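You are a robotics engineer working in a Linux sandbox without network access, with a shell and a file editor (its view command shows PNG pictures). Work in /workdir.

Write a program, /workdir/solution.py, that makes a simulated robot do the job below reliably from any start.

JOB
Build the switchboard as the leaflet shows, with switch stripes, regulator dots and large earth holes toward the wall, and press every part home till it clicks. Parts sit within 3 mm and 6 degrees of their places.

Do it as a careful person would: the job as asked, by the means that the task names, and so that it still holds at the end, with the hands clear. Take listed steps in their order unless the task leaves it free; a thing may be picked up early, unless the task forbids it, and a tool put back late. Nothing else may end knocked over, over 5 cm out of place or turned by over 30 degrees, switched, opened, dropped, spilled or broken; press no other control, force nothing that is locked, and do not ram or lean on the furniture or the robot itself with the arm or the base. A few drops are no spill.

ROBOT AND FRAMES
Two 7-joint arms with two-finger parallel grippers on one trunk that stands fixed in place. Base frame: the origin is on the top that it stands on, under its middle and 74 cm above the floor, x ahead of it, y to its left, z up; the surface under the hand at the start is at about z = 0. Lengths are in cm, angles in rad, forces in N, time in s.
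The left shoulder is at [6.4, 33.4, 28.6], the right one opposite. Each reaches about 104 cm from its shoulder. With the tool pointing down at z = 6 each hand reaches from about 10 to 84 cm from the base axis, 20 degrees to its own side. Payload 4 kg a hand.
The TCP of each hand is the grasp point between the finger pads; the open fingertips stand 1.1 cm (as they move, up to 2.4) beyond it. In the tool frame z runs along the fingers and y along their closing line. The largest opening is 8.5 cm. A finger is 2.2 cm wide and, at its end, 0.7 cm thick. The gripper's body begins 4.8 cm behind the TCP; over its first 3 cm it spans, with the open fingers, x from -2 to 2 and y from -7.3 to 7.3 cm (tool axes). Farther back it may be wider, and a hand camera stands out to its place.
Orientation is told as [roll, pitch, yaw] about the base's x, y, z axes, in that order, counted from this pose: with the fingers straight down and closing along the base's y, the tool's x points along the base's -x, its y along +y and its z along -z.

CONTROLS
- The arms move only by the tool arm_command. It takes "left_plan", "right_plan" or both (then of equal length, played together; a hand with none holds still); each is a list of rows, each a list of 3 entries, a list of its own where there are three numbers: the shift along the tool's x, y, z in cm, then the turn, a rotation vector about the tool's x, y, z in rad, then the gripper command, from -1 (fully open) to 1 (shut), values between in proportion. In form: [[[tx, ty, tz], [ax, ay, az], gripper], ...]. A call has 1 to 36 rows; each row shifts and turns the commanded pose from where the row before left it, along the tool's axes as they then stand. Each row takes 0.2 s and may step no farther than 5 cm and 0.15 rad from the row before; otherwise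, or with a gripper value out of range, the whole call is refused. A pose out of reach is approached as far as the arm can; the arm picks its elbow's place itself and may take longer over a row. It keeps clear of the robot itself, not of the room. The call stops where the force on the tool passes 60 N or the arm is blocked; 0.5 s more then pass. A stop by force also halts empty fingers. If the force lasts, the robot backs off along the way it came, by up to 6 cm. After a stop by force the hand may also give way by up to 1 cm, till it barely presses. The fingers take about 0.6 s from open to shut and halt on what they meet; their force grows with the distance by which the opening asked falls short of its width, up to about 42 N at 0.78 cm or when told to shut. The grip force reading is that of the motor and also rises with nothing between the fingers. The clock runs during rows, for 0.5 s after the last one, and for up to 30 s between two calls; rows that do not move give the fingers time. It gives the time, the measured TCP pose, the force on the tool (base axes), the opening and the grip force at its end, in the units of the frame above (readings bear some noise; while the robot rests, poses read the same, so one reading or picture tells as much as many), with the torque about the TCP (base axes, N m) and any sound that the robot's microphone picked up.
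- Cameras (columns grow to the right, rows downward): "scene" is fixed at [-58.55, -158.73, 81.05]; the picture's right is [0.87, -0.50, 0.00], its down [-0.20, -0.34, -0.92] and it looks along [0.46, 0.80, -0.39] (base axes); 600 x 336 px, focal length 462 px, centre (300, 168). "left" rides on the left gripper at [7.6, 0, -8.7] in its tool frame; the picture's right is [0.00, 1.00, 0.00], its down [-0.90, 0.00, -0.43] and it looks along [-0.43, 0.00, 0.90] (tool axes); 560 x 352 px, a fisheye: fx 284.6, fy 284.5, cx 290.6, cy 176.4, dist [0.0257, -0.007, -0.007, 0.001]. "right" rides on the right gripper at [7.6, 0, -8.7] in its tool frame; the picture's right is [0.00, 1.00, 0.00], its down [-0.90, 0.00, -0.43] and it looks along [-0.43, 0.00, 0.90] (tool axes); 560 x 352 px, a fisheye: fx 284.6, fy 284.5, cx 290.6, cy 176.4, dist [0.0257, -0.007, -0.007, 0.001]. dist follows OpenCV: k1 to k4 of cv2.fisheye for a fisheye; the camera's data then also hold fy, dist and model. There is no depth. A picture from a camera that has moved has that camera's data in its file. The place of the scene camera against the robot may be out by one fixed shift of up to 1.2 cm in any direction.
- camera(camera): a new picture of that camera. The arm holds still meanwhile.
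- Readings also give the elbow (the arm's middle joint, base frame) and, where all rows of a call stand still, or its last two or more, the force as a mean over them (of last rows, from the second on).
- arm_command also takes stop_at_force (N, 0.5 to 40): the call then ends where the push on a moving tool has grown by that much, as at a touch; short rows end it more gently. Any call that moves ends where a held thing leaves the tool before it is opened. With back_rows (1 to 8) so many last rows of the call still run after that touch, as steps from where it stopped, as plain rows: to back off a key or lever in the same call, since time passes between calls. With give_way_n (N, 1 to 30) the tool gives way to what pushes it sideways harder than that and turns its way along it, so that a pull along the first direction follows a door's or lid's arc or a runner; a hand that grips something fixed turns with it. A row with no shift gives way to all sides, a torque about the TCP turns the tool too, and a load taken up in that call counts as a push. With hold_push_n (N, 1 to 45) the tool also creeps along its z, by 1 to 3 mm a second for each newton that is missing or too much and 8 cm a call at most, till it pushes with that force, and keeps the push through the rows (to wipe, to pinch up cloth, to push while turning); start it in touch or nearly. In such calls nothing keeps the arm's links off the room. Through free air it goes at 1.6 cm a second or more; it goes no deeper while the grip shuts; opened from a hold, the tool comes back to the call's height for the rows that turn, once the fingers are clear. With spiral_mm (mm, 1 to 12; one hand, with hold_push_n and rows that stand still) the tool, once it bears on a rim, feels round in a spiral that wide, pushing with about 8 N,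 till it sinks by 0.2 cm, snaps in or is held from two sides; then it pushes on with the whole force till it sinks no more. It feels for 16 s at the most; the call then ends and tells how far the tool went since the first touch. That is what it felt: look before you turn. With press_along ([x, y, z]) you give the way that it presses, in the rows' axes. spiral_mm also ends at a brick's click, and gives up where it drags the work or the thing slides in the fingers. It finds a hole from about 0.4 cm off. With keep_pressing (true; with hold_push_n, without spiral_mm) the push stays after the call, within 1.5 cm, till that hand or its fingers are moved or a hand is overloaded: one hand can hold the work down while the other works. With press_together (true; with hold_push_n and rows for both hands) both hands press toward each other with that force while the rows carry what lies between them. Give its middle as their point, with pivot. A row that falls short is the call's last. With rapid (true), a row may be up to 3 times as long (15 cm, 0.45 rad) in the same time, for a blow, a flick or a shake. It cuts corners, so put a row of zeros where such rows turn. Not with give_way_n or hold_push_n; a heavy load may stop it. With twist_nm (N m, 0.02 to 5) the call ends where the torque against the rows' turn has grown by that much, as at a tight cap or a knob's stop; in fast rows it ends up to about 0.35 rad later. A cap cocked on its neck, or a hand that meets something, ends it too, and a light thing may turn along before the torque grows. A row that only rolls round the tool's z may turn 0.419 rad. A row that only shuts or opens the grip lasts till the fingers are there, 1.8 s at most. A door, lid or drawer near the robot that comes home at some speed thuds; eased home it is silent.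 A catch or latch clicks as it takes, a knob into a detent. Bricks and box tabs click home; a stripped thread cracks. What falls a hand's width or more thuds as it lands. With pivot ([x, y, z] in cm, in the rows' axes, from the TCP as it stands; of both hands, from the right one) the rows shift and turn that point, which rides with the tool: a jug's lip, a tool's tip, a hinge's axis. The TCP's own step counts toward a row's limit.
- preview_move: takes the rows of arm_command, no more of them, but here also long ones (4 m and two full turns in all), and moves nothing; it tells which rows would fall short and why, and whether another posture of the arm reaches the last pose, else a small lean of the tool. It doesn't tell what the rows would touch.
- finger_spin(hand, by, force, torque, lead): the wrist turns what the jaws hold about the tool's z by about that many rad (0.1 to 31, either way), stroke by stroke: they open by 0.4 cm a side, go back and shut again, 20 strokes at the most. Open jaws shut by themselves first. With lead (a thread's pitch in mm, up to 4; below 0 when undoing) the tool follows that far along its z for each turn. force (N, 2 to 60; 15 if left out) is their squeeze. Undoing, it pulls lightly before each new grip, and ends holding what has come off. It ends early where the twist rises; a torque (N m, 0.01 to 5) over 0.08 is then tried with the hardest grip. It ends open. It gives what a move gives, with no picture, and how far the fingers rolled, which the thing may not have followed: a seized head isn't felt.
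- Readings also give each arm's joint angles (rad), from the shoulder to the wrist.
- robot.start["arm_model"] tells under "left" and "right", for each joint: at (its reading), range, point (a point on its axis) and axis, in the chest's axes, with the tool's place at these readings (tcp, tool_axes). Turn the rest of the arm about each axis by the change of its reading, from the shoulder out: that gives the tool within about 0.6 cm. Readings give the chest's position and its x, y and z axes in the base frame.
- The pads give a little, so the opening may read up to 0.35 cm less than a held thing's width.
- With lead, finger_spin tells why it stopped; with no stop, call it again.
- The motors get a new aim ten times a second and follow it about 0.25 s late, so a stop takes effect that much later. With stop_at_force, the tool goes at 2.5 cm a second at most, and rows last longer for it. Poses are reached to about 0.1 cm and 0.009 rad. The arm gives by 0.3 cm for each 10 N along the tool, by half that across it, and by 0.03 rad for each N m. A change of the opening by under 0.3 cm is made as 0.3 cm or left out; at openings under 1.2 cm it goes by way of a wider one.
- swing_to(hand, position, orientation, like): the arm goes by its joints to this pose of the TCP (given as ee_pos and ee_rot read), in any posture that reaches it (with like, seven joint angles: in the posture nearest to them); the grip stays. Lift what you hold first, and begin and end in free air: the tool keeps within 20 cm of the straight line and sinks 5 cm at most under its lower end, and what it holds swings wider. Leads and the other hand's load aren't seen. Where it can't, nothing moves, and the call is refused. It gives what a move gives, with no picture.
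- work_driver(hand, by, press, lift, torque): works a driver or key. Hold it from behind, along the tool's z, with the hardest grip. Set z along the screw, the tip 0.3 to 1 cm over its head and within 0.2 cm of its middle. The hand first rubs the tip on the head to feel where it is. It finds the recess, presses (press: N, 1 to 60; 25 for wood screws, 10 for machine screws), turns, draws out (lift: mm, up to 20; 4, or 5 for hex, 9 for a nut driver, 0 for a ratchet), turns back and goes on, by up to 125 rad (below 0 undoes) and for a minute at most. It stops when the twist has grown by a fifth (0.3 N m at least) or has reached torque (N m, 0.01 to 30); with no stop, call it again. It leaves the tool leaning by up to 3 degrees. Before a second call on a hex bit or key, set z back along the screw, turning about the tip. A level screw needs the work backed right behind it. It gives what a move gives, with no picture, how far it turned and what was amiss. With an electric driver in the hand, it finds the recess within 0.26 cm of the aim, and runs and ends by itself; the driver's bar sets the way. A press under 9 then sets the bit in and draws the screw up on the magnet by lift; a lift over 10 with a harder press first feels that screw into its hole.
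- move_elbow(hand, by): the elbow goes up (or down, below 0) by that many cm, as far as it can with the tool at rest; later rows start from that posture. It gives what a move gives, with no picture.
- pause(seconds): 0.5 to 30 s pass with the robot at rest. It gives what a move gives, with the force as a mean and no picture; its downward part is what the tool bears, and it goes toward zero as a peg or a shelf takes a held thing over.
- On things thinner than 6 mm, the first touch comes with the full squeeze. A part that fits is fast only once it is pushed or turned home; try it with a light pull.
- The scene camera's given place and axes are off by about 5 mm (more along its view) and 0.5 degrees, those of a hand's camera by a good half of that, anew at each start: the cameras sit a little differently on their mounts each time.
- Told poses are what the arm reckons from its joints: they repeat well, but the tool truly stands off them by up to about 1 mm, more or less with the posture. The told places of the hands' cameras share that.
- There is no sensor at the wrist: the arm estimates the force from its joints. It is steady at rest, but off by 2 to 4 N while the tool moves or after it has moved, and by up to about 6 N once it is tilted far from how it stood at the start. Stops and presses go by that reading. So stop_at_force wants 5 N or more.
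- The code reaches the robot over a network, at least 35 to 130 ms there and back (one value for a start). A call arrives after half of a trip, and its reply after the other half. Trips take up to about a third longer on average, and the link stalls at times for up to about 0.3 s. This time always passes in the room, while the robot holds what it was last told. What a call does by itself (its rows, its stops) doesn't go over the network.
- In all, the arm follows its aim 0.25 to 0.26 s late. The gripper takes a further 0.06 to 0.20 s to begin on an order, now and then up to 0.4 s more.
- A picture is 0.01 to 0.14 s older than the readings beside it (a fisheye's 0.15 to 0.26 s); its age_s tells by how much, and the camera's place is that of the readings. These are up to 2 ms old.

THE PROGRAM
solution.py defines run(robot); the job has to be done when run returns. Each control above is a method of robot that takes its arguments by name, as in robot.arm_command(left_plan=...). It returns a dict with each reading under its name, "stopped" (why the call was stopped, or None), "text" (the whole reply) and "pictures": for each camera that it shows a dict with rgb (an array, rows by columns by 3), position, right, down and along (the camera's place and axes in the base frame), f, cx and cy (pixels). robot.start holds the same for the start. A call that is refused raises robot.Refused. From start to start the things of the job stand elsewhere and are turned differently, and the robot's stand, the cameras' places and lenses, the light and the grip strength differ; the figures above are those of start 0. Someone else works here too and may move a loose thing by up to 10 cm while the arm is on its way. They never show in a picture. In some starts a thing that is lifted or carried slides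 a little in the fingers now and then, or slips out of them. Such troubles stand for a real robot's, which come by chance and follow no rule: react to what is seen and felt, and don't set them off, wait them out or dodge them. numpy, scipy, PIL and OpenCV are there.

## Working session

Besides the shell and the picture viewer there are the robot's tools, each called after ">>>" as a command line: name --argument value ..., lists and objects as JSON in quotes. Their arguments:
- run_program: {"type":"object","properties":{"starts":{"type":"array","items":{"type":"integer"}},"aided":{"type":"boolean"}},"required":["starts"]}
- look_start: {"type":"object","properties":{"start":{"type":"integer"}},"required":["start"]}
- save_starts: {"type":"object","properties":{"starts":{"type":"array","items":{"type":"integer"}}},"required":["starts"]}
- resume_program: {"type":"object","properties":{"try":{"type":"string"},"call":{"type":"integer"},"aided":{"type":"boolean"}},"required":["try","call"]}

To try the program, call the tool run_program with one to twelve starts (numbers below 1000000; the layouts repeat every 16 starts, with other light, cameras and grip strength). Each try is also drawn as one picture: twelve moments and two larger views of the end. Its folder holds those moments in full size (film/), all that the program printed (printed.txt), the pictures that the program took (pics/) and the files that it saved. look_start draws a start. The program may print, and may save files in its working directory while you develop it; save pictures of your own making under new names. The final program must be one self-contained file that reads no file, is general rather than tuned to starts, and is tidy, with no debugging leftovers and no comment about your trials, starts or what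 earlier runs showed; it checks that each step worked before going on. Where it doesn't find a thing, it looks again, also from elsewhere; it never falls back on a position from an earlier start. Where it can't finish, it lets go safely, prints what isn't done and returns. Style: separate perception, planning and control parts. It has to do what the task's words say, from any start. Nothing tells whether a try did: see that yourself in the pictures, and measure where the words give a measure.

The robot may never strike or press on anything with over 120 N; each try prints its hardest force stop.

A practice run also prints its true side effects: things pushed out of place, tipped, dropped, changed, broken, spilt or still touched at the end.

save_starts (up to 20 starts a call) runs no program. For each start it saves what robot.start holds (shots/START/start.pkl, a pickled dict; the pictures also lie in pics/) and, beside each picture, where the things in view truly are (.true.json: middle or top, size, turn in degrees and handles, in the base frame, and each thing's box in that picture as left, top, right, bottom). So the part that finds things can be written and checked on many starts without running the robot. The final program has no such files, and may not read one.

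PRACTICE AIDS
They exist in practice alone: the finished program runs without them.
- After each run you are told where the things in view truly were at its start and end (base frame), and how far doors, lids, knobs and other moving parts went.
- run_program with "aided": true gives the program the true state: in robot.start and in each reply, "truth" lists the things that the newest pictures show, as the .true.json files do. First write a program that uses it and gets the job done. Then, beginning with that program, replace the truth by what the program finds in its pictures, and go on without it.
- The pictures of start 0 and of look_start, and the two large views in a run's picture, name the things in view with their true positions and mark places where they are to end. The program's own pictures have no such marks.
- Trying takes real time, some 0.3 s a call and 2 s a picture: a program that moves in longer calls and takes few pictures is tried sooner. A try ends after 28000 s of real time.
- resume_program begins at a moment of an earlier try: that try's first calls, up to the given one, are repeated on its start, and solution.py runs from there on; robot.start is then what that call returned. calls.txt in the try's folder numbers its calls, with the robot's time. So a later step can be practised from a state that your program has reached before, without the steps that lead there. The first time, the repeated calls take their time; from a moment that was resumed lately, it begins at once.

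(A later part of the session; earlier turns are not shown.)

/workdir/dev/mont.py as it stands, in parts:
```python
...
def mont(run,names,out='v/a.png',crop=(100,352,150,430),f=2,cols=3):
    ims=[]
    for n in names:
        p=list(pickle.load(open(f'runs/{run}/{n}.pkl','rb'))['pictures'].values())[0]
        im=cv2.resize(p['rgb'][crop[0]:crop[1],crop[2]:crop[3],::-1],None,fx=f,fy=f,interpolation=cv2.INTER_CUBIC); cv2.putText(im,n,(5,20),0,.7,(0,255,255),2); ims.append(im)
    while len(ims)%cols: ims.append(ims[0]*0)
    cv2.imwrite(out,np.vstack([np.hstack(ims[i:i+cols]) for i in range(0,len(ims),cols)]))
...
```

```bash
cd /workdir; cat dev/exp.py; cat dev/t_find.py; cat dev/measure_board.py; cat dev/base.py; cat dev/mont.py
```

```text
MODEL={'left': {'at': [0.76533, 0.54681, 0.09564, 0.92694, -0.04974, 1.66976, 2.45254], 'range': [[-3.05433, 3.05433], [-2.19911, 2.19911], [-3.05433, 3.05433], [0.03491, 2.53073], [-3.05433, 3.05433], [-2.04204, 2.04204], [-3.05433, 3.05433]], 'point': [[6.0, 33.0, -12.83], [6.37, 33.39, 0.0], [14.7, 26.27, 17.97], [22.19, 18.2, 35.91], [37.8, 4.52, 37.94], [45.93, -2.19, 38.98], [45.92, -2.2, 22.24]], 'axis': [[0.0, 0.0, -1.0], [0.6928, 0.7211, 0.0], [0.3749, -0.3602, 0.8542], [0.6308, 0.7743, 0.0496], [0.7684, -0.6323, 0.0987], [0.6354, 0.7722, 0.0002], [0.0001, 0.0002, -1.0]], 'slides': [False, False, False, False, False, False, False], 'tcp': [45.92, -2.2, 8.03], 'tool_axes': [[-1.0, -0.0005, -0.0001], [-0.0005, 1.0, 0.0002], [0.0001, 0.0002, -1.0]]}, 'right': {'at': [0.02025, 0.31486, 0.65747, 1.65108, -0.20106, 1.24599, -2.46353], 'range': [[-3.05433, 3.05433], [-2.19911, 2.19911], [-3.05433, 3.05433], [0.03491, 2.53073], [-3.05433, 3.05433], [-2.04204, 2.04204], [-3.05433, 3.05433]], 'point': [[6.0, -33.0, -12.83], [6.01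, -33.54, 0.0], [12.54, -34.04, 20.01], [19.41, -33.4, 39.89], [35.15, -45.27, 33.08], [42.97, -51.55, 29.69], [42.96, -51.52, 12.94]], 'axis': [[0.0, 0.0, 1.0], [-0.0203, 0.9998, 0.0], [-0.3097, -0.0063, -0.9508], [0.5649, 0.8032, -0.1893], [-0.7376, 0.5943, 0.3207], [0.6274, 0.7787, -0.0002], [0.0014, -0.0009, 1.0]], 'slides': [False, False, False, False, False, False, False], 'tcp': [42.94, -51.51, -1.26], 'tool_axes': [[-1.0, 0.0002, 0.0014], [0.0002, 1.0, 0.0009], [-0.0014, 0.0009, -1.0]]}}
def Rz(a): return Rot.from_euler('z',a).as_matrix()
def tool(yaw,tilt=0): return Rz(yaw)@Rot.from_euler('y',-tilt).as_matrix()@R0
def tip(o): return 2.4-5.69+np.sqrt(32.66-(o/2-.5)**2)
def gcmd(o): return float(np.clip(1-o/4.25,-1,1))
UP=np.array([0,0,1.])
class Kin:
    def __init__(s,m,chest):
        s.q0=np.array(m['at']); s.pt=np.array(m['point'])+chest; s.ax=np.array(m['axis']); s.ax/=np.linalg.norm(s.ax,axis=1)[:,None]
        s.tcp=np.array(m['tcp'])+chest; s.R=Rot.from_matrix(np.array(m['tool_axes']).T).as_matrix(); s.lim=np.array(m['range'])
    def fk(s,q):
        R=np.eye(3); t=np.zeros(3); P=[];A=[]
        for i in range(7):
            P.append(R@s.pt[i]+t);A.append(R@s.ax[i]); Q=Rot.from_rotvec(A[-1]*(q[i]-s.q0[i])).as_matrix(); t=Q@(t-P[-1])+P[-1]; R=Q@R
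        return R@s.tcp+t,R@s.R,np.array(P),np.array(A)
    def ik(s,p,R):
        best=None
        for q3 in (0,.5,-.5):
          for q7 in (0,2,-2):
            az=np.arctan2(p[1]-s.pt[0,1],p[0]-s.pt[0,0]); q=np.array([az*s.ax[0,2],.6,q3,1.5,0,1,q7])
            for it in range(60):
                t,Q,P,A=s.fk(q); e=np.r_[(p-t)/30,Rot.from_matrix(R@Q.T).as_rotvec()]; J=np.vstack([np.cross(A,t-P).T/30,A.T]); J[:,2]=0
                d=J.T@np.linalg.solve(J@J.T+1e-3*np.eye(6),e); q=np.clip(q+d*min(1,.5/np.abs(d).max()),s.lim[:,0]+.1,s.lim[:,1]-.1)
                if np.abs(e).max()<1e-3: break
            c=abs(q3)+.1*abs(q[4])+5*max(0,abs(q[6])-2.7)
            if np.abs(e).max()<2e-3 and (best is None or c<best[0]): best=(c,q)
        return best[1]
class Arm:
    def __init__(s,robot,side):
        s.r=robot; s.side=side; s.g=-1.; s.take(robot.start); s.sync(); s.kin=Kin(MODEL[side],np.array(robot.start['chest position']))
    def sync(s): s.ap,s.aR=s.p.copy(),s.R.copy()
    def take(s,rep,tag=None):
        s.rep=rep; s.p=np.array(rep[s.side+'_ee_pos'],float); s.R=rot_of(rep[s.side+'_ee_rot']); s.q=np.array(rep[s.side+'_joint angles'])
        if tag:
            extra={k:v for k,v in rep.items() if not k.startswith(('left_','right_','chest','text','truth','pictures','left joints','right joints')) and v is not None}
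            extra={k:(v[:40] if k=='stopped' else v) for k,v in extra.items() if not k.startswith('stopped in')}
            if tag not in ('go','swing','grip') or len(extra)>1: print(tag,s.p,'lag',round(s.p[2]-s.ap[2],2),'F',rep[s.side+'_ft_force'],'o',rep[s.side+'_opening'],extra)
        if rep['stopped']: s.sync()
        return rep
    def go(s,q,Q=None,o=None,step=4.5,still=1,tag='go',**kw):
        p,R=s.ap,s.aR; Q=R if Q is None else Q; q=np.asarray(q,float); rows=[]
        if o is not None: s.g=gcmd(o)
        rv=Rot.from_matrix(R.T@Q).as_rotvec(); n=int(max(1,np.ceil(np.linalg.norm(q-p)/step),np.ceil(np.linalg.norm(rv)/.14))); d=(q-p)/n
        for i in range(n):
            rows.append([list(map(float,R.T@d)),list(map(float,rv/n)),s.g]); R=R@Rot.from_rotvec(rv/n).as_matrix()
        rows+=[[[0,0,0],[0,0,0],s.g]]*still
        s.ap,s.aR=q,Q
        return s.take(s.r.arm_command(**{s.side+'_plan':rows},**kw),tag)
    def grip(s,o): return s.go(s.ap,o=o,still=0,tag='grip')
    def swing(s,p,R):
        p=np.asarray(p,float); q=s.kin.ik(p,R); q0=s.q; s.ap,s.aR=p,R; t=s.rep['t']
        rep=s.take(s.r.swing_to(hand=s.side,position=list(map(float,p)),orientation=list(map(float,rpy_of(R))),like=list(map(float,q))),'swing')
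        if 0: print('    dq',np.round(q-q0,2),'dt',round(rep['t']-t,1),'miss',np.round(s.q-q,2),'fk',np.round(s.kin.fk(s.q)[0]-s.p,2))
    def shot(s,name):
        rep=s.r.camera(camera=s.side); rep['pose']=(s.p,s.R); pickle.dump(rep,open(name+'.pkl','wb')); s.truth=rep.get('truth'); return rep
    def near(s,p,kind=''):
        T=s.truth['things'] if isinstance(s.truth,dict) else s.truth
        t=min([t for t in T if kind in t['name']] or T,key=lambda t:np.linalg.norm(np.array(t['centre'])[:2]-np.asarray(p)[:2])+(5 if 'cover' in t['name'] else 0)); print('   truth',t['name'][:9],t['centre'],t['yaw'],t['tilt'],t['foot_top_z']); return t
exec(open('src/a_head.py').read()+open('src/c_picture.py').read())
import pickle,time
BOARD_TOP=5.15
def tipz(o): return 2.4-5.69+np.sqrt(32.66-(o/2-.5)**2)
def finger_boxes(tool,o):
    t=tipz(o); h=o/2; out=[]
    for s in (-1,1):
        for x,y,z in ((1.1,(h,h+1.45),(t-4,t)),(1.9,(h-1.0 if 0 else h,h+3.4),(t-6.5,t-3.6))):
            out.append(Box.between(tool,(-x,min(s*y[0],s*y[1]),z[0]),(x,max(s*y[0],s*y[1]),z[1])))
    out.append(Box.between(tool,(-2,-7.3,-8),(2,7.3,-4.6)))
    return out
def find_board(pictures,count=4):
    step=.5; xs,ys=np.arange(-15,105,step),np.arange(-85,85,step)
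    plane=grid(xs,ys,[BOARD_TOP]).reshape(len(xs),len(ys),3)
    evidence=np.zeros(plane.shape[:2]+(2,),np.float32)
    for p in pictures:
        f=colour_features(cv2.GaussianBlur(p.rgb,(0,0),.6)); green=greenness(f)
        table=np.median(f[green>np.percentile(green,80)],0)
        dark=ramp(f[...,0]-table[0],.55,.3)*ramp(green,.13,.05)*ramp(f[...,1]-f[...,2]-(table[1]-table[2]),.4,.2)
        px=p.project(plane); ok=p.shows(px).astype(np.float32); d=p.sample(dark.astype(np.float32),px)*ok
        lum=p.sample(f[...,0],px); mean=cv2.GaussianBlur(lum*d,(0,0),5)/(cv2.GaussianBlur(d,(0,0),5)+1e-3)
        evidence[...,0]+=(2*d-1)*ok; evidence[...,1]+=np.clip(lum-mean,-.4,.4)*d
    k=grid(*[np.arange(-34,35)*step]*2).reshape(69,69,2); best=np.full(plane.shape[:2],-9.); ang=best*0
    for yaw in np.radians(np.arange(0,180,4)):
        u,v=np.abs(k@[np.cos(yaw),np.sin(yaw)]),np.abs(k@[-np.sin(yaw),np.cos(yaw)])
        ins=(u<10.9)&(v<7.7); ring=(u<14)&(v<11)&((u>11.4)|(v>8.2)); rows=(u<9.1)&(np.abs(v-3.75)<2.05)
        s=cv2.filter2D(evidence[...,0],-1,(ins/ins.sum()-.5*ring/ring.sum()).astype(np.float32))+3*cv2.filter2D(evidence[...,1],-1,((ins&~rows)/(ins&~rows).sum()-rows/rows.sum()).astype(np.float32))
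        ang[s>best]=yaw; best=np.maximum(best,s)
    out=[]
    for _ in range(count):
        i,j=np.unravel_index(best.argmax(),best.shape); out.append((xs[i],ys[j],ang[i,j],best[i,j])); best[np.hypot(plane[...,0]-xs[i],plane[...,1]-ys[j])<12]=-9
    return out
ims=[]; res={}
for s in range(16):
    d=pickle.load(open(f'shots/{s}/start.pkl','rb')); P=[]
    for c,v in d['pictures'].items():
        p=Picture(v); P.append(p)
        if c!='scene': p.hide(finger_boxes(pose(d[c+'_ee_pos'],Rotation.from_euler('xyz',d[c+'_ee_rot']).as_matrix()@POINTING_DOWN),8.5),.3)
    t=time.time(); r=find_board(P); x,y,yaw,sc=r[0]
    T={}
    for c in ['scene','left','right']:
        for th in __import__('json').load(open(f'shots/{s}/pics/000_{c}.true.json'))['things']: T[(th['name'],tuple(th['centre']))]=th
    cov=[th for th in T.values() if 'cover' in th['name']][0]
    if (np.array(cov['centre'][:2])-[x,y])@[np.cos(yaw),np.sin(yaw)]<0: yaw-=np.pi
    B=flat_pose(x,y,0,yaw); L=place(inverse(B),[th['centre'] for th in T.values()]); res[s]=(x,y,yaw)
    print(s,x,y,round(np.degrees(yaw)),'scores',np.round([a[3] for a in r],2),'parts u',L[:,0].min().round(),L[:,0].max().round(),'v',L[:,1].min().round(),L[:,1].max().round(),'cover',place(inverse(B),cov['centre']).round()[:2],round((cov['yaw']-np.degrees(yaw)+180)%360-180))
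    G=place(B,grid(np.arange(55,-55,-.4),np.arange(-90,90,.4),[0])[:,[1,0,2]]).reshape(275,450,3); im=np.zeros((275,450,3),np.float32); w=np.zeros((275,450,1),np.float32)
    for p in P:
        px=p.project(G); ok=p.shows(px)[...,None]*(1 if p.fisheye is not None else .001); im+=p.sample(p.rgb,px)*ok; w+=ok
    im=(im/(w+1e-6))[...,::-1].astype(np.uint8).copy(); cv2.rectangle(im,(225-28,137-20),(225+28,137+20),(0,0,255)); cv2.putText(im,str(s),(5,20),0,.7,(0,255,255),2)
    for b in ([6,33,0],[6,-33,0],[-3,0,0]): u,v,_=place(inverse(B),b); cv2.circle(im,(int(225+u*2.5),int(137-v*2.5)),11,(255,0,255))
    ims.append(im)
pickle.dump(res,open('dev/boards.pkl','wb'))
cv2.imwrite('v/a.png',np.vstack([np.hstack(ims[i:i+4]) for i in range(0,16,4)]))
import sys; sys.path.insert(0,'dev')
from base import *
from scipy.optimize import least_squares
from scipy.ndimage import map_coordinates, gaussian_filter
def L(r,n): return list(pickle.load(open(f'runs/{r}/{n}.pkl','rb'))['pictures'].values())[0]
def fmask(p):
    m=np.zeros((352,560),np.uint8)
    cv2.fillPoly(m,[np.array([[160,212],[202,212],[204,270],[180,352],[10,352],[50,280],[120,262]]),np.array([[380,212],[420,212],[465,262],[530,280],[560,330],[560,352],[400,352],[378,270]])],1)
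    return m
# board frame: u to the right seen from the front, v to the wall
def model(d):
    pitch,wall,row,ln,rw,rh,ext=d; P=[];N=[];K=[]
    def seg(a,b,n,k,st=0.5):
        a=np.array(a);b=np.array(b);c=max(2,int(np.linalg.norm(np.round(b-a,0))/st))
        for t in (np.arange(c)+.5)/c: P.append(a+(b-a)*t);N.append(n);K.append(k)
    for v0,cuts in ((row,[-4,-3,-2,-1,0,1,2,4]),(-row,[-4,-2,-1,0,1,2,4])):
        for a,b in zip(cuts,cuts[1:]):
            for s in (-1,1):
                for t in np.linspace(a+.25,b-.25,3*(b-a)): P.append([t*pitch,v0+s*ln/2]);N.append([0,s]);K.append(0)
        for t in np.linspace(-1.6,1.6,7):
            for c in cuts[1:-1]: P.append([c*pitch,v0+t]);N.append([1,0]);K.append(1)
            for s in (-1,1): P.append([s*ext,v0+t]);N.append([s,0]);K.append(0)
    for s in (-1,1):
        for t in np.linspace(-10,10,21): P.append([t,s*rh]);N.append([0,s]);K.append(2)
        for t in np.linspace(-7,7,15): P.append([s*rw,t]);N.append([s,0]);K.append(2)
    P=np.array(P,float);N=np.array(N,float)
    return np.c_[P,0*P[:,0]],np.c_[N,0*N[:,0]],np.array(K)
def cor(p,c):
    q=dict(p); A=cam_axes(p); q['position']=p['position']+c[:3]@A; B=Rot.from_rotvec(c[3:6]).as_matrix()@A; q['right'],q['down'],q['along']=B; q['f']=p['f']*(1+c[6]); q['fy']=p['fy']*(1+c[6]); return q
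def world(x,P): return P@Rot.from_euler('xyz',[x[4],x[5],x[3]]).as_matrix().T+x[:3]
for pics in ([L('004_start0',f'calL{i}') for i in range(7)],[L('004_start0',f'calR{i}') for i in range(6)]):
  for freef in (0,1):
    x=np.r_[30.0,-15.1,5,-np.pi/2,0,0, np.zeros(7), 2.35,.2,3.85,4.17,11.15,7.9,9.3]
    for it,rng in enumerate([6,5,3,2,2]):
        obs=[]
        P,N,K=model(x[13:])
        for p in pics:
            q=cor(p,x[6:13]); g=gaussian_filter(p['rgb'].astype(float).mean(2),0.6); fm=fmask(p)
            uv=project(q,world(x,P)); T=np.cross(N,[0,0,1]); t=project(q,world(x,P+.01*T))-uv; n=np.c_[-t[:,1],t[:,0]]; n/=np.linalg.norm(n,axis=1)[:,None]
            n*=np.sign(((project(q,world(x,P+.01*N))-uv)*n).sum(1))[:,None]
            s=np.arange(-rng-2,rng+2.01,.25); S=uv[:,None]+s[None,:,None]*n[:,None]
            I=sum(map_coordinates(g,[S[...,1]+k*n[:,:1],S[...,0]-k*n[:,1:]],order=3,mode='nearest') for k in (-1.5,0,1.5))/3
            D=np.where(K[:,None]==1,2*I-np.roll(I,7,1)-np.roll(I,-7,1),np.roll(I,-3,1)-np.roll(I,3,1))[:,8:-8]; ss=s[8:-8]
            j=np.clip(D.argmax(1),1,len(ss)-2); r=np.arange(len(j)); a,b,c=D[r,j-1],D[r,j],D[r,j+1]; off=ss[j]+.25*np.clip(.5*(a-c)/np.minimum(a-2*b+c,-1e-6),-1,1)
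            ui=np.clip(uv.round().astype(int),0,[559,351]); ok=(b>5)&(np.abs(off)<rng-.3)&(fm[ui[:,1],ui[:,0]]==0)&(uv>4).all(1)&(uv<[555,347]).all(1)
            obs.append((ok,(uv+off[:,None]*n)[ok],n[ok]))
        def res(x):
            P,N,K=model(x[13:]); W=world(x,P)
            r=[((project(cor(p,x[6:13]),W[ok])-m)*n).sum(1) for p,(ok,m,n) in zip(pics,obs)]
            return np.concatenate(r+[x[6:9]/.3*.3,x[9:12]/.005*.3,[x[12]*(1 if freef else 1e4)],[x[14]-.2],(x[13:]-[2.35,.2,3.85,4.17,11.15,7.9,9.3])*(1e3 if it<2 else 0)])
        x=least_squares(res,x,loss='soft_l1',f_scale=.3,x_scale='jac').x
    r=res(x); print(np.round(x[:6],3),'cam',np.round(x[6:13],4),'dims',np.round(x[13:],3),'n',len(r),'mad',np.median(np.abs(r)).round(3))
    i=0
    for ok,m,n in obs:
        rr=r[i:i+len(m)]; i+=len(m); print('  ',len(m),np.median(np.abs(rr)).round(2),np.round(np.linalg.lstsq(n,np.clip(rr,-2,2),rcond=None)[0],2),end=';')
    print()
import numpy as np, cv2, pickle, json, time
from scipy.spatial.transform import Rotation as Rot
R0=np.diag([-1.,1.,-1.])
def rot_of(rpy): return Rot.from_euler('xyz',rpy).as_matrix()@R0
def rpy_of(R): return Rot.from_matrix(R@R0).as_euler('xyz')
def unit(v):
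    v=np.asarray(v,float); return v/np.linalg.norm(v)
def cam_axes(p): return np.array([p['right'],p['down'],p['along']],float)
def project(p,X):
    X=np.asarray(X,float); c=(X-np.asarray(p['position']))@cam_axes(p).T
    if p.get('model')=='fisheye':
        r=np.hypot(c[...,0],c[...,1]); th=np.arctan2(r,c[...,2]); k=p['dist']; t2=th*th
        d=th*(1+t2*(k[0]+t2*(k[1]+t2*(k[2]+t2*k[3])))); s=d/np.maximum(r,1e-9)
        return np.stack([p['cx']+p['f']*c[...,0]*s,p['cy']+p['fy']*c[...,1]*s],-1)
    return np.stack([p['cx']+p['f']*c[...,0]/c[...,2],p['cy']+p['f']*c[...,1]/c[...,2]],-1)
def rays(p,uv):
    uv=np.asarray(uv,float)
    if p.get('model')=='fisheye':
        x=(uv[...,0]-p['cx'])/p['f']; y=(uv[...,1]-p['cy'])/p['fy']; d=np.hypot(x,y); th=d.copy(); k=p['dist']
        for _ in range(8):
            t2=th*th; th=d/(1+t2*(k[0]+t2*(k[1]+t2*(k[2]+t2*k[3]))))
        s=np.sin(th)/np.maximum(d,1e-9); c=np.stack([x*s,y*s,np.cos(th)],-1)
    else:
        c=np.stack([(uv[...,0]-p['cx'])/p['f'],(uv[...,1]-p['cy'])/p['f'],np.ones(uv.shape[:-1])],-1)
    return c@cam_axes(p)
def on_plane(p,uv,z):
    r=rays(p,uv); o=np.asarray(p['position']); return o+r*((z-o[2])/r[...,2])[...,None]
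import sys,pickle,cv2,numpy as np
def mont(run,names,out='v/a.png',crop=(100,352,150,430),f=2,cols=3):
    ims=[]
    for n in names:
        p=list(pickle.load(open(f'runs/{run}/{n}.pkl','rb'))['pictures'].values())[0]
        im=cv2.resize(p['rgb'][crop[0]:crop[1],crop[2]:crop[3],::-1],None,fx=f,fy=f,interpolation=cv2.INTER_CUBIC); cv2.putText(im,n,(5,20),0,.7,(0,255,255),2); ims.append(im)
    while len(ims)%cols: ims.append(ims[0]*0)
    cv2.imwrite(out,np.vstack([np.hstack(ims[i:i+cols]) for i in range(0,len(ims),cols)]))
if __name__=='__main__': mont(sys.argv[1],sys.argv[2:])
```

View /workdir/start0/pics/000_scene.png

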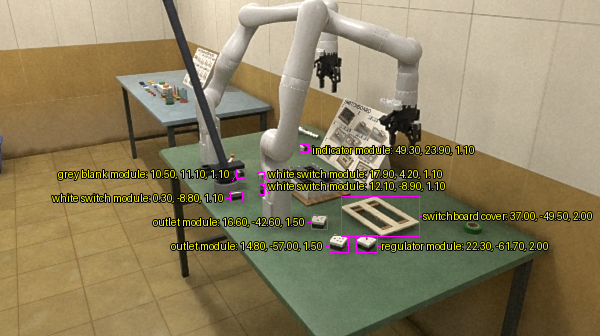

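```bash
cd /workdir; cat solution.py | tail -n +55; ls runs/003_start0 runs/006_start0 runs/009_start0; python3 -c "
import json
d=json.load(open('shots/0/pics/000_scene.true.json'))
print([k for k in d])
for t in d['things']: print(t)
"; python3 dev/t_find.py
```

```text
class Arm:
    def __init__(s,robot,side):
        s.r=robot; s.side=side; s.g=-1.; s.take(robot.start); s.sync(); s.kin=Kin(MODEL[side],np.array(robot.start['chest position']))
    def sync(s): s.ap,s.aR=s.p.copy(),s.R.copy()
    def take(s,rep,tag=None):
        s.rep=rep; s.p=np.array(rep[s.side+'_ee_pos'],float); s.R=rot_of(rep[s.side+'_ee_rot']); s.q=np.array(rep[s.side+'_joint angles'])
        if tag:
            extra={k:v for k,v in rep.items() if not k.startswith(('left_','right_','chest','text','truth','pictures','left joints','right joints')) and v is not None}
            extra={k:(v[:40] if k=='stopped' else v) for k,v in extra.items() if not k.startswith('stopped in')}
            if tag not in ('go','swing','grip') or len(extra)>1: print(tag,s.p,'lag',round(s.p[2]-s.ap[2],2),'F',rep[s.side+'_ft_force'],'o',rep[s.side+'_opening'],extra)
        if rep['stopped']: s.sync()
        return rep
    def go(s,q,Q=None,o=None,step=4.5,still=1,tag='go',**kw):
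        p,R=s.ap,s.aR; Q=R if Q is None else Q; q=np.asarray(q,float); rows=[]
        if o is not None: s.g=gcmd(o)
        rv=Rot.from_matrix(R.T@Q).as_rotvec(); n=int(max(1,np.ceil(np.linalg.norm(q-p)/step),np.ceil(np.linalg.norm(rv)/.14))); d=(q-p)/n
        for i in range(n):
            rows.append([list(map(float,R.T@d)),list(map(float,rv/n)),s.g]); R=R@Rot.from_rotvec(rv/n).as_matrix()
        rows+=[[[0,0,0],[0,0,0],s.g]]*still
        s.ap,s.aR=q,Q
        return s.take(s.r.arm_command(**{s.side+'_plan':rows},**kw),tag)
    def grip(s,o): return s.go(s.ap,o=o,still=0,tag='grip')
    def swing(s,p,R):
        p=np.asarray(p,float); q=s.kin.ik(p,R); q0=s.q; s.ap,s.aR=p,R; t=s.rep['t']
        rep=s.take(s.r.swing_to(hand=s.side,position=list(map(float,p)),orientation=list(map(float,rpy_of(R))),like=list(map(float,q))),'swing')
        if 0: print('    dq',np.round(q-q0,2),'dt',round(rep['t']-t,1),'miss',np.round(s.q-q,2),'fk',np.round(s.kin.fk(s.q)[0]-s.p,2))
    def shot(s,name):
        rep=s.r.camera(camera=s.side); rep['pose']=(s.p,s.R); pickle.dump(rep,open(name+'.pkl','wb')); s.truth=rep.get('truth'); return rep
    def near(s,p,kind=''):
        T=s.truth['things'] if isinstance(s.truth,dict) else s.truth
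        t=min([t for t in T if kind in t['name']] or T,key=lambda t:np.linalg.norm(np.array(t['centre'])[:2]-np.asarray(p)[:2])+(5 if 'cover' in t['name'] else 0)); print('   truth',t['name'][:9],t['centre'],t['yaw'],t['tilt'],t['foot_top_z']); return t
def run(robot):
    L=Arm(robot,'left'); A=Arm(robot,'right'); L.g=1.;A.g=gcmd(2.2)
    B=np.array([30.05,-14.97,5.15]); BR=Rz(-1.578)
    def slot(u,v): return B+BR@[u*2.3,v*3.75,0]
    def push(H,tg,kind,fs=(15,25,35,45),**kw):
        for f in fs:
            rep=H.go(H.ap,still=4,hold_push_n=f,tag='push%d'%f,**kw); H.sync()
            if rep.get('heard'): break
        H.shot('d'); H.near(tg,kind)
    def up(H,d):
        p=H.p+UP*d
        if H.go(p)['stopped']: H.go(p)
    tg=slot(3,1); L.grip(3.7); up(L,4); L.grip(0); L.go(tg+UP*(.9+1.6+2.4+.3)); push(L,tg,'grip',(8,14,20,26,32,38,45)); up(L,1); L.grip(4.5); L.go(tg+UP*(.9+.4+2.3)); L.grip(0)
    for k in range(3): L.go(L.ap+UP*.15,tag='pull')
    L.shot('p'); L.near(tg,'grip'); L.go(L.ap-UP*.45); L.grip(4); up(L,12)
    L.swing([35,55,25],tool(np.pi))
    name='lens'; tg=slot(-.5,-1); d=1.7; H=A; R=tool(np.pi); p=np.array([15.7,32.3,.4+tip(d)])
    H.go(H.ap+UP*max(0,20-H.ap[2]),o=d+2); H.swing([35,0,20],R); H.swing(p+UP*10+[4,0,0],R)
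    H.go(p+UP*5); H.shot(name+'f'); H.go(p,step=1,tag='at'); H.grip(0); H.go(p+UP*10+[4,0,0],tag='up'); H.shot(name+'g')
    q=tg+UP*(p[2]+.9+1.0)+[.15,0,0]; R=tool(np.pi)
    H.swing(q+UP*8,R); H.go(q,still=2); H.shot(name+'h'); H.near(tg,name)
    push(H,tg,name,(5,8))
    H.grip(d+1); up(H,4); H.shot(name+'k'); H.near(tg,name); H.grip(0); H.go(tg+UP*(.9+1.4+2.4+.5)); push(H,tg,name,(8,14,20,26,32,38,45)); up(H,12)
    H=A; name='cover'; R=tool(np.radians(-89+180)); p=np.array([37,-49.5,1.5+tip(3)])
    H.go(H.ap,o=5); H.swing(p+UP*14,R); H.go(p+UP*5); H.shot(name+'f'); H.go(p,step=1); H.grip(0); H.go(p+UP*14,tag='up'); H.shot(name+'g')
    q=B+UP*(tip(3)+3); H.swing(q+UP*8,tool(-1.578+np.pi)); H.go(q,still=2); H.shot(name+'h'); H.near(B,'d cover')
    H.go(q-UP*3,step=.2,stop_at_force=6); H.shot(name+'i'); H.near(B,'d cover'); H.grip(3.8); H.go(H.ap+UP*5); H.shot(name+'j'); H.near(B,'d cover')
    H.grip(0); z=B+UP*(.7+2.4); H.go(z+UP*1); push(H,B,'d cover',(8,14,20,26,32,38,45))
    up(H,12); H.shot(name+'k'); H.near(B,'d cover')
runs/003_start0:
board0.pkl
board1.pkl
board2.pkl
calls.txt
film
film.png
leaf_0_0.17.pkl
leaf_0_0.5.pkl
leaf_0_0.83.pkl
leaf_1_0.17.pkl
leaf_1_0.5.pkl
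leaf_1_0.83.pkl
leaf_2_0.17.pkl
leaf_2_0.5.pkl
leaf_2_0.83.pkl
part0.pkl
part1.pkl
part2.pkl
part3.pkl
pics
printed.txt
rp0.pkl
rp1.pkl
rp2.pkl
solution.py

runs/006_start0:
calls.txt
film
film.png
gf.pkl
gg.pkl
gh.pkl
gi.pkl
gj.pkl
gk.pkl
ia.pkl
ib.pkl
ic.pkl
id.pkl
ie.pkl
if.pkl
ig.pkl
ih.pkl
ii.pkl
ij.pkl
ik.pkl
knobf.pkl
knobg.pkl
knobh.pkl
knobi.pkl
knobj.pkl
knobk.pkl
pics
printed.txt
solution.py
wa.pkl
wb.pkl
wc.pkl
wd.pkl
we.pkl
wf.pkl
wg.pkl
wh.pkl
wi.pkl
wj.pkl
wk.pkl

runs/009_start0:
calls.txt
coverf.pkl
coverg.pkl
coverh.pkl
coveri.pkl
coverj.pkl
coverk.pkl
d.pkl
film
film.png
lensf.pkl
lensg.pkl
lensh.pkl
lensk.pkl
p.pkl
pics
printed.txt
solution.py
['time_s', 'things']
{'name': 'white switch module', 'centre': [24.9, 14.3, 1.1], 'size': [2.2, 4.5, 3.4], 'yaw': -51.0, 'tilt': 86, 'foot_top_z': [-0.1, 2.3]}
{'name': 'white switch module', 'centre': [0.3, -8.8, 1.1], 'size': [2.2, 4.5, 3.4], 'yaw': -97.0, 'tilt': 86, 'foot_top_z': [-0.1, 2.3], 'box': [230, 191, 242, 201]}
{'name': 'white switch module', 'centre': [17.9, 4.2, 1.1], 'size': [2.2, 4.5, 3.4], 'yaw': 98.0, 'tilt': 86, 'foot_top_z': [-0.1, 2.3], 'box': [257, 172, 264, 179]}
{'name': 'grey blank module', 'centre': [10.5, 11.1, 1.1], 'size': [2.2, 4.5, 2.9], 'yaw': -9.0, 'tilt': 86, 'foot_top_z': [-0.1, 2.3], 'box': [236, 169, 245, 178]}
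{'name': 'white switch module', 'centre': [34.6, 18.6, 1.1], 'size': [2.2, 4.5, 3.4], 'yaw': -150.0, 'tilt': 86, 'foot_top_z': [-0.1, 2.3]}
{'name': 'white switch module', 'centre': [12.1, -8.9, 1.1], 'size': [2.2, 4.5, 3.4], 'yaw': 168.0, 'tilt': 86, 'foot_top_z': [-0.1, 2.3], 'box': [259, 184, 264, 194]}
{'name': 'regulator module', 'centre': [22.3, -61.7, 2.0], 'size': [4.5, 4.5, 3.9], 'yaw': -71.0, 'tilt': 0, 'foot_top_z': [0.0, 3.9], 'box': [356, 235, 377, 252]}
{'name': 'outlet module', 'centre': [16.6, -42.6, 1.5], 'size': [4.5, 4.5, 2.9], 'yaw': 133.0, 'tilt': 0, 'foot_top_z': [0.0, 2.9], 'box': [311, 215, 327, 229]}
{'name': 'red switch module', 'centre': [36.7, 29.9, 1.1], 'size': [2.2, 4.5, 3.4], 'yaw': 78.0, 'tilt': 86, 'foot_top_z': [-0.1, 2.3]}
{'name': 'indicator module', 'centre': [49.3, 23.9, 1.1], 'size': [2.2, 4.5, 3.6], 'yaw': -10.0, 'tilt': 86, 'foot_top_z': [-0.1, 2.3], 'box': [299, 144, 308, 152]}
{'name': 'grey blank module', 'centre': [12.8, -19.8, 1.1], 'size': [2.2, 4.5, 2.9], 'yaw': 64.0, 'tilt': 86, 'foot_top_z': [-0.1, 2.3]}
{'name': 'red switch module', 'centre': [11.1, 24.9, 1.1], 'size': [2.2, 4.5, 3.4], 'yaw': 143.0, 'tilt': 86, 'foot_top_z': [-0.1, 2.3]}
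{'name': 'outlet module', 'centre': [14.8, -57.0, 1.5], 'size': [4.5, 4.5, 2.9], 'yaw': 33.0, 'tilt': 0, 'foot_top_z': [0.0, 2.9], 'box': [329, 235, 348, 252]}
{'name': 'regulator grip', 'centre': [32.1, 3.6, 0.8], 'size': [2.7, 2.7, 1.6], 'yaw': 74.0, 'tilt': 0, 'foot_top_z': [0.0, 1.6]}
{'name': 'orange lens', 'centre': [15.7, 32.3, 0.7], 'size': [1.7, 1.7, 1.4], 'yaw': 74.0, 'tilt': 0, 'foot_top_z': [0.0, 1.4]}
{'name': 'switchboard cover', 'centre': [37.0, -49.5, 2.0], 'size': [22.8, 16.4, 0.7], 'yaw': -89.0, 'tilt': 0, 'foot_top_z': [1.6, 2.3], 'box': [341, 196, 419, 236]}
0 30.0 -15.0 -92 scores [4.54 1.48 1.4  1.38] parts u -47.0 47.0 v -30.0 18.0 cover [34.  8.] 3
1 40.0 -19.5 -44 scores [6.59 1.77 1.63 1.21] parts u -47.0 32.0 v -26.0 20.0 cover [32.  0.] 9
2 46.0 24.5 -136 scores [8.33 2.14 2.04 1.04] parts u -45.0 34.0 v -24.0 21.0 cover [33.  5.] -9
3 46.0 -25.0 -44 scores [8.66 2.25 1.99 1.01] parts u -42.0 34.0 v -22.0 22.0 cover [25.  6.] 1
4 46.0 24.5 -132 scores [6.95 2.31 1.79 1.16] parts u -44.0 37.0 v -28.0 21.0 cover [27.  6.] -6
5 46.0 25.0 -136 scores [7.03 2.11 1.79 1.15] parts u -44.0 40.0 v -25.0 28.0 cover [31. -2.] 9
6 46.0 24.0 -136 scores [6.13 1.89 1.28 1.15] parts u -38.0 37.0 v -27.0 12.0 cover [26.  4.] -12
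7 39.0 -18.0 -44 scores [5.88 1.74 1.38 1.26] parts u -44.0 35.0 v -26.0 16.0 cover [28.  3.] -19
8 39.0 18.0 -136 scores [7.85 2.07 2.   1.12] parts u -45.0 32.0 v -21.0 17.0 cover [32.  2.] 2
9 42.0 -21.0 -44 scores [7.52 2.33 2.3  1.19] parts u -46.0 48.0 v -24.0 15.0 cover [27.  4.] -2
10 32.0 -39.0 136 scores [5.65 1.75 1.45 0.79] parts u -45.0 33.0 v -30.0 16.0 cover [25. -2.] -3
11 46.0 -25.0 -44 scores [7.41 2.08 1.55 1.19] parts u -50.0 36.0 v -18.0 14.0 cover [33.  7.] 1
12 46.0 -25.0 -44 scores [7.62 3.25 2.   0.99] parts u -43.0 30.0 v -22.0 26.0 cover [30.  4.] -16
13 46.0 -24.5 -44 scores [7.74 1.91 1.82 1.3 ] parts u -43.0 46.0 v -26.0 21.0 cover [31.  9.] 4
14 46.0 -25.0 -44 scores [8.5  2.12 2.01 1.28] parts u -48.0 35.0 v -27.0 21.0 cover [35.  3.] 14
15 45.5 -25.0 -44 scores [7.32 2.38 1.95 1.13] parts u -45.0 46.0 v -28.0 28.0 cover [28.  5.] -15
```

View /workdir/v/a.png

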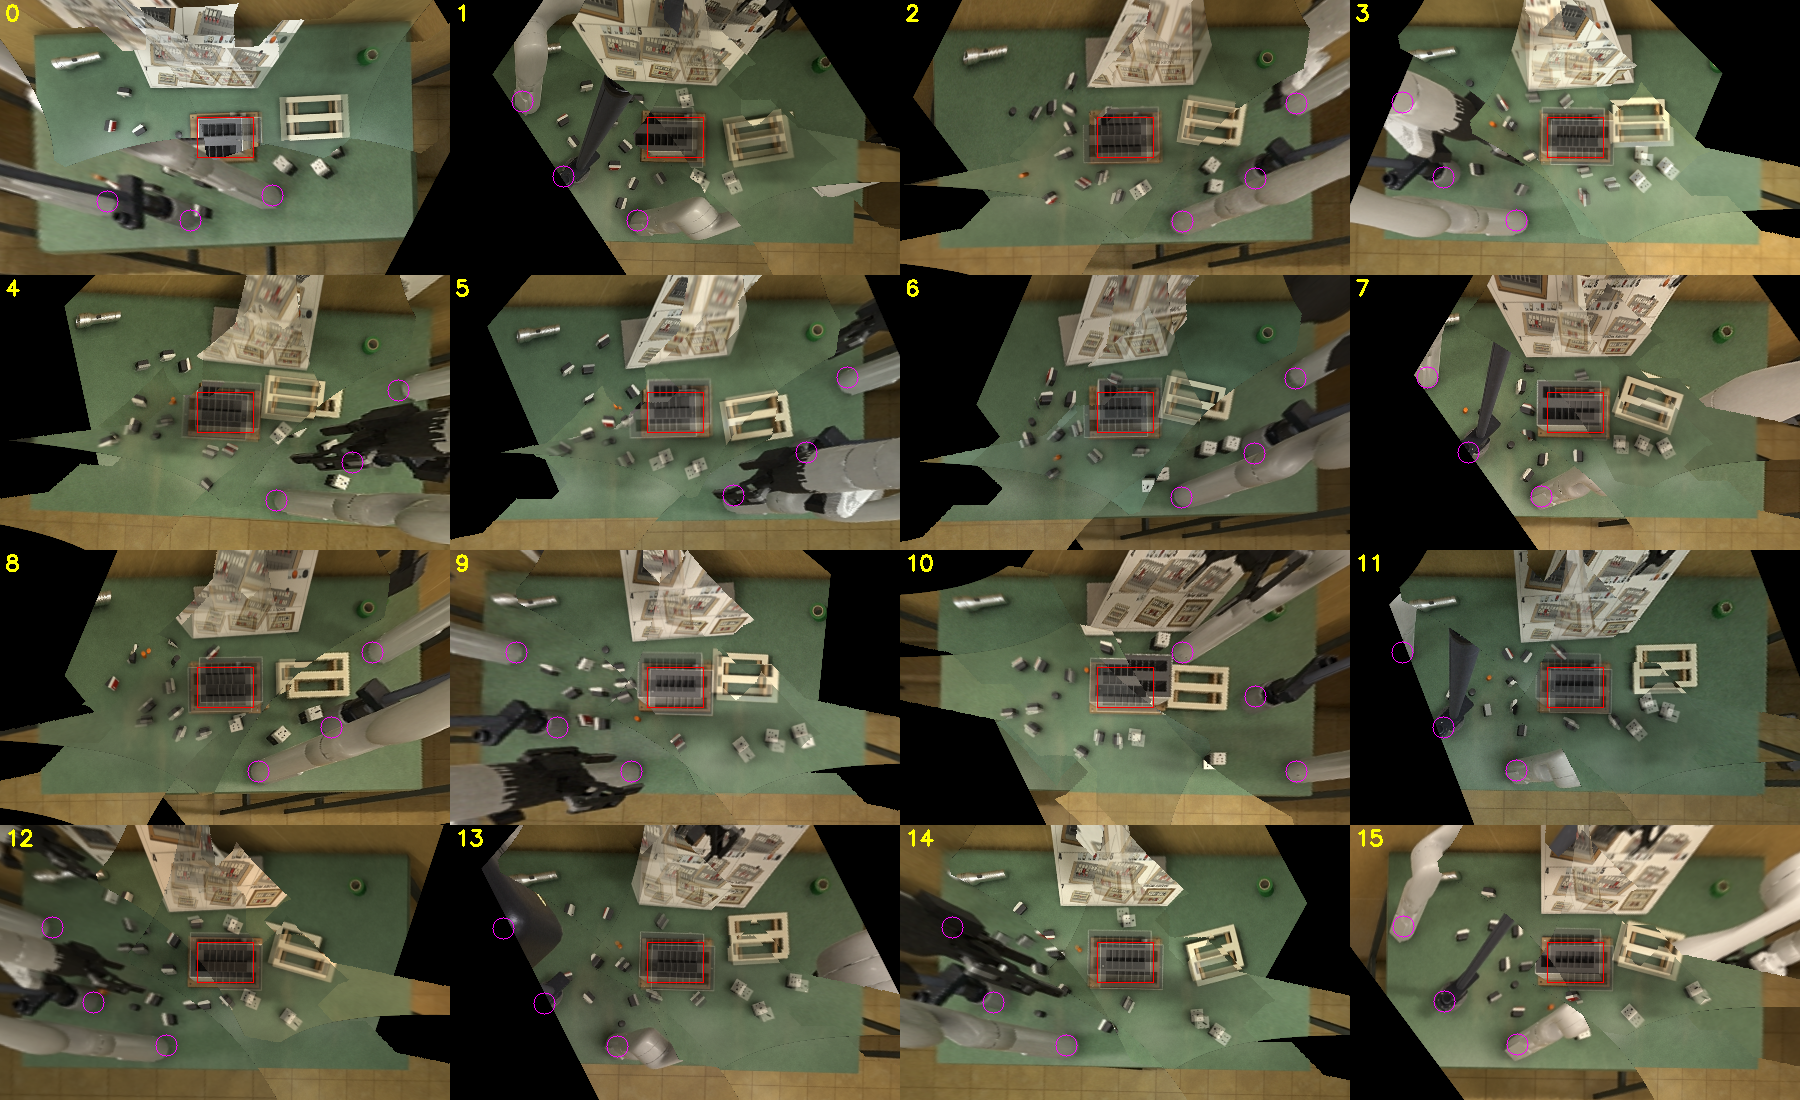

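```bash
cd /workdir; python3 -c "
import sys; sys.path.insert(0,'dev')
from mont import mont
mont('003_start0',['board0','part0','part1','part2','part3','rp0','rp1','rp2','leaf_1_0.5'],out='v/b.png',crop=(0,352,0,560),f=1.15)
mont('006_start0',['wa','wb','wc','wd','we','wf','wg','wh','wi','wj','wk','ia'],out='v/c.png',crop=(60,352,130,450),f=1.5,cols=4)
"
```

```text
(no output)
```

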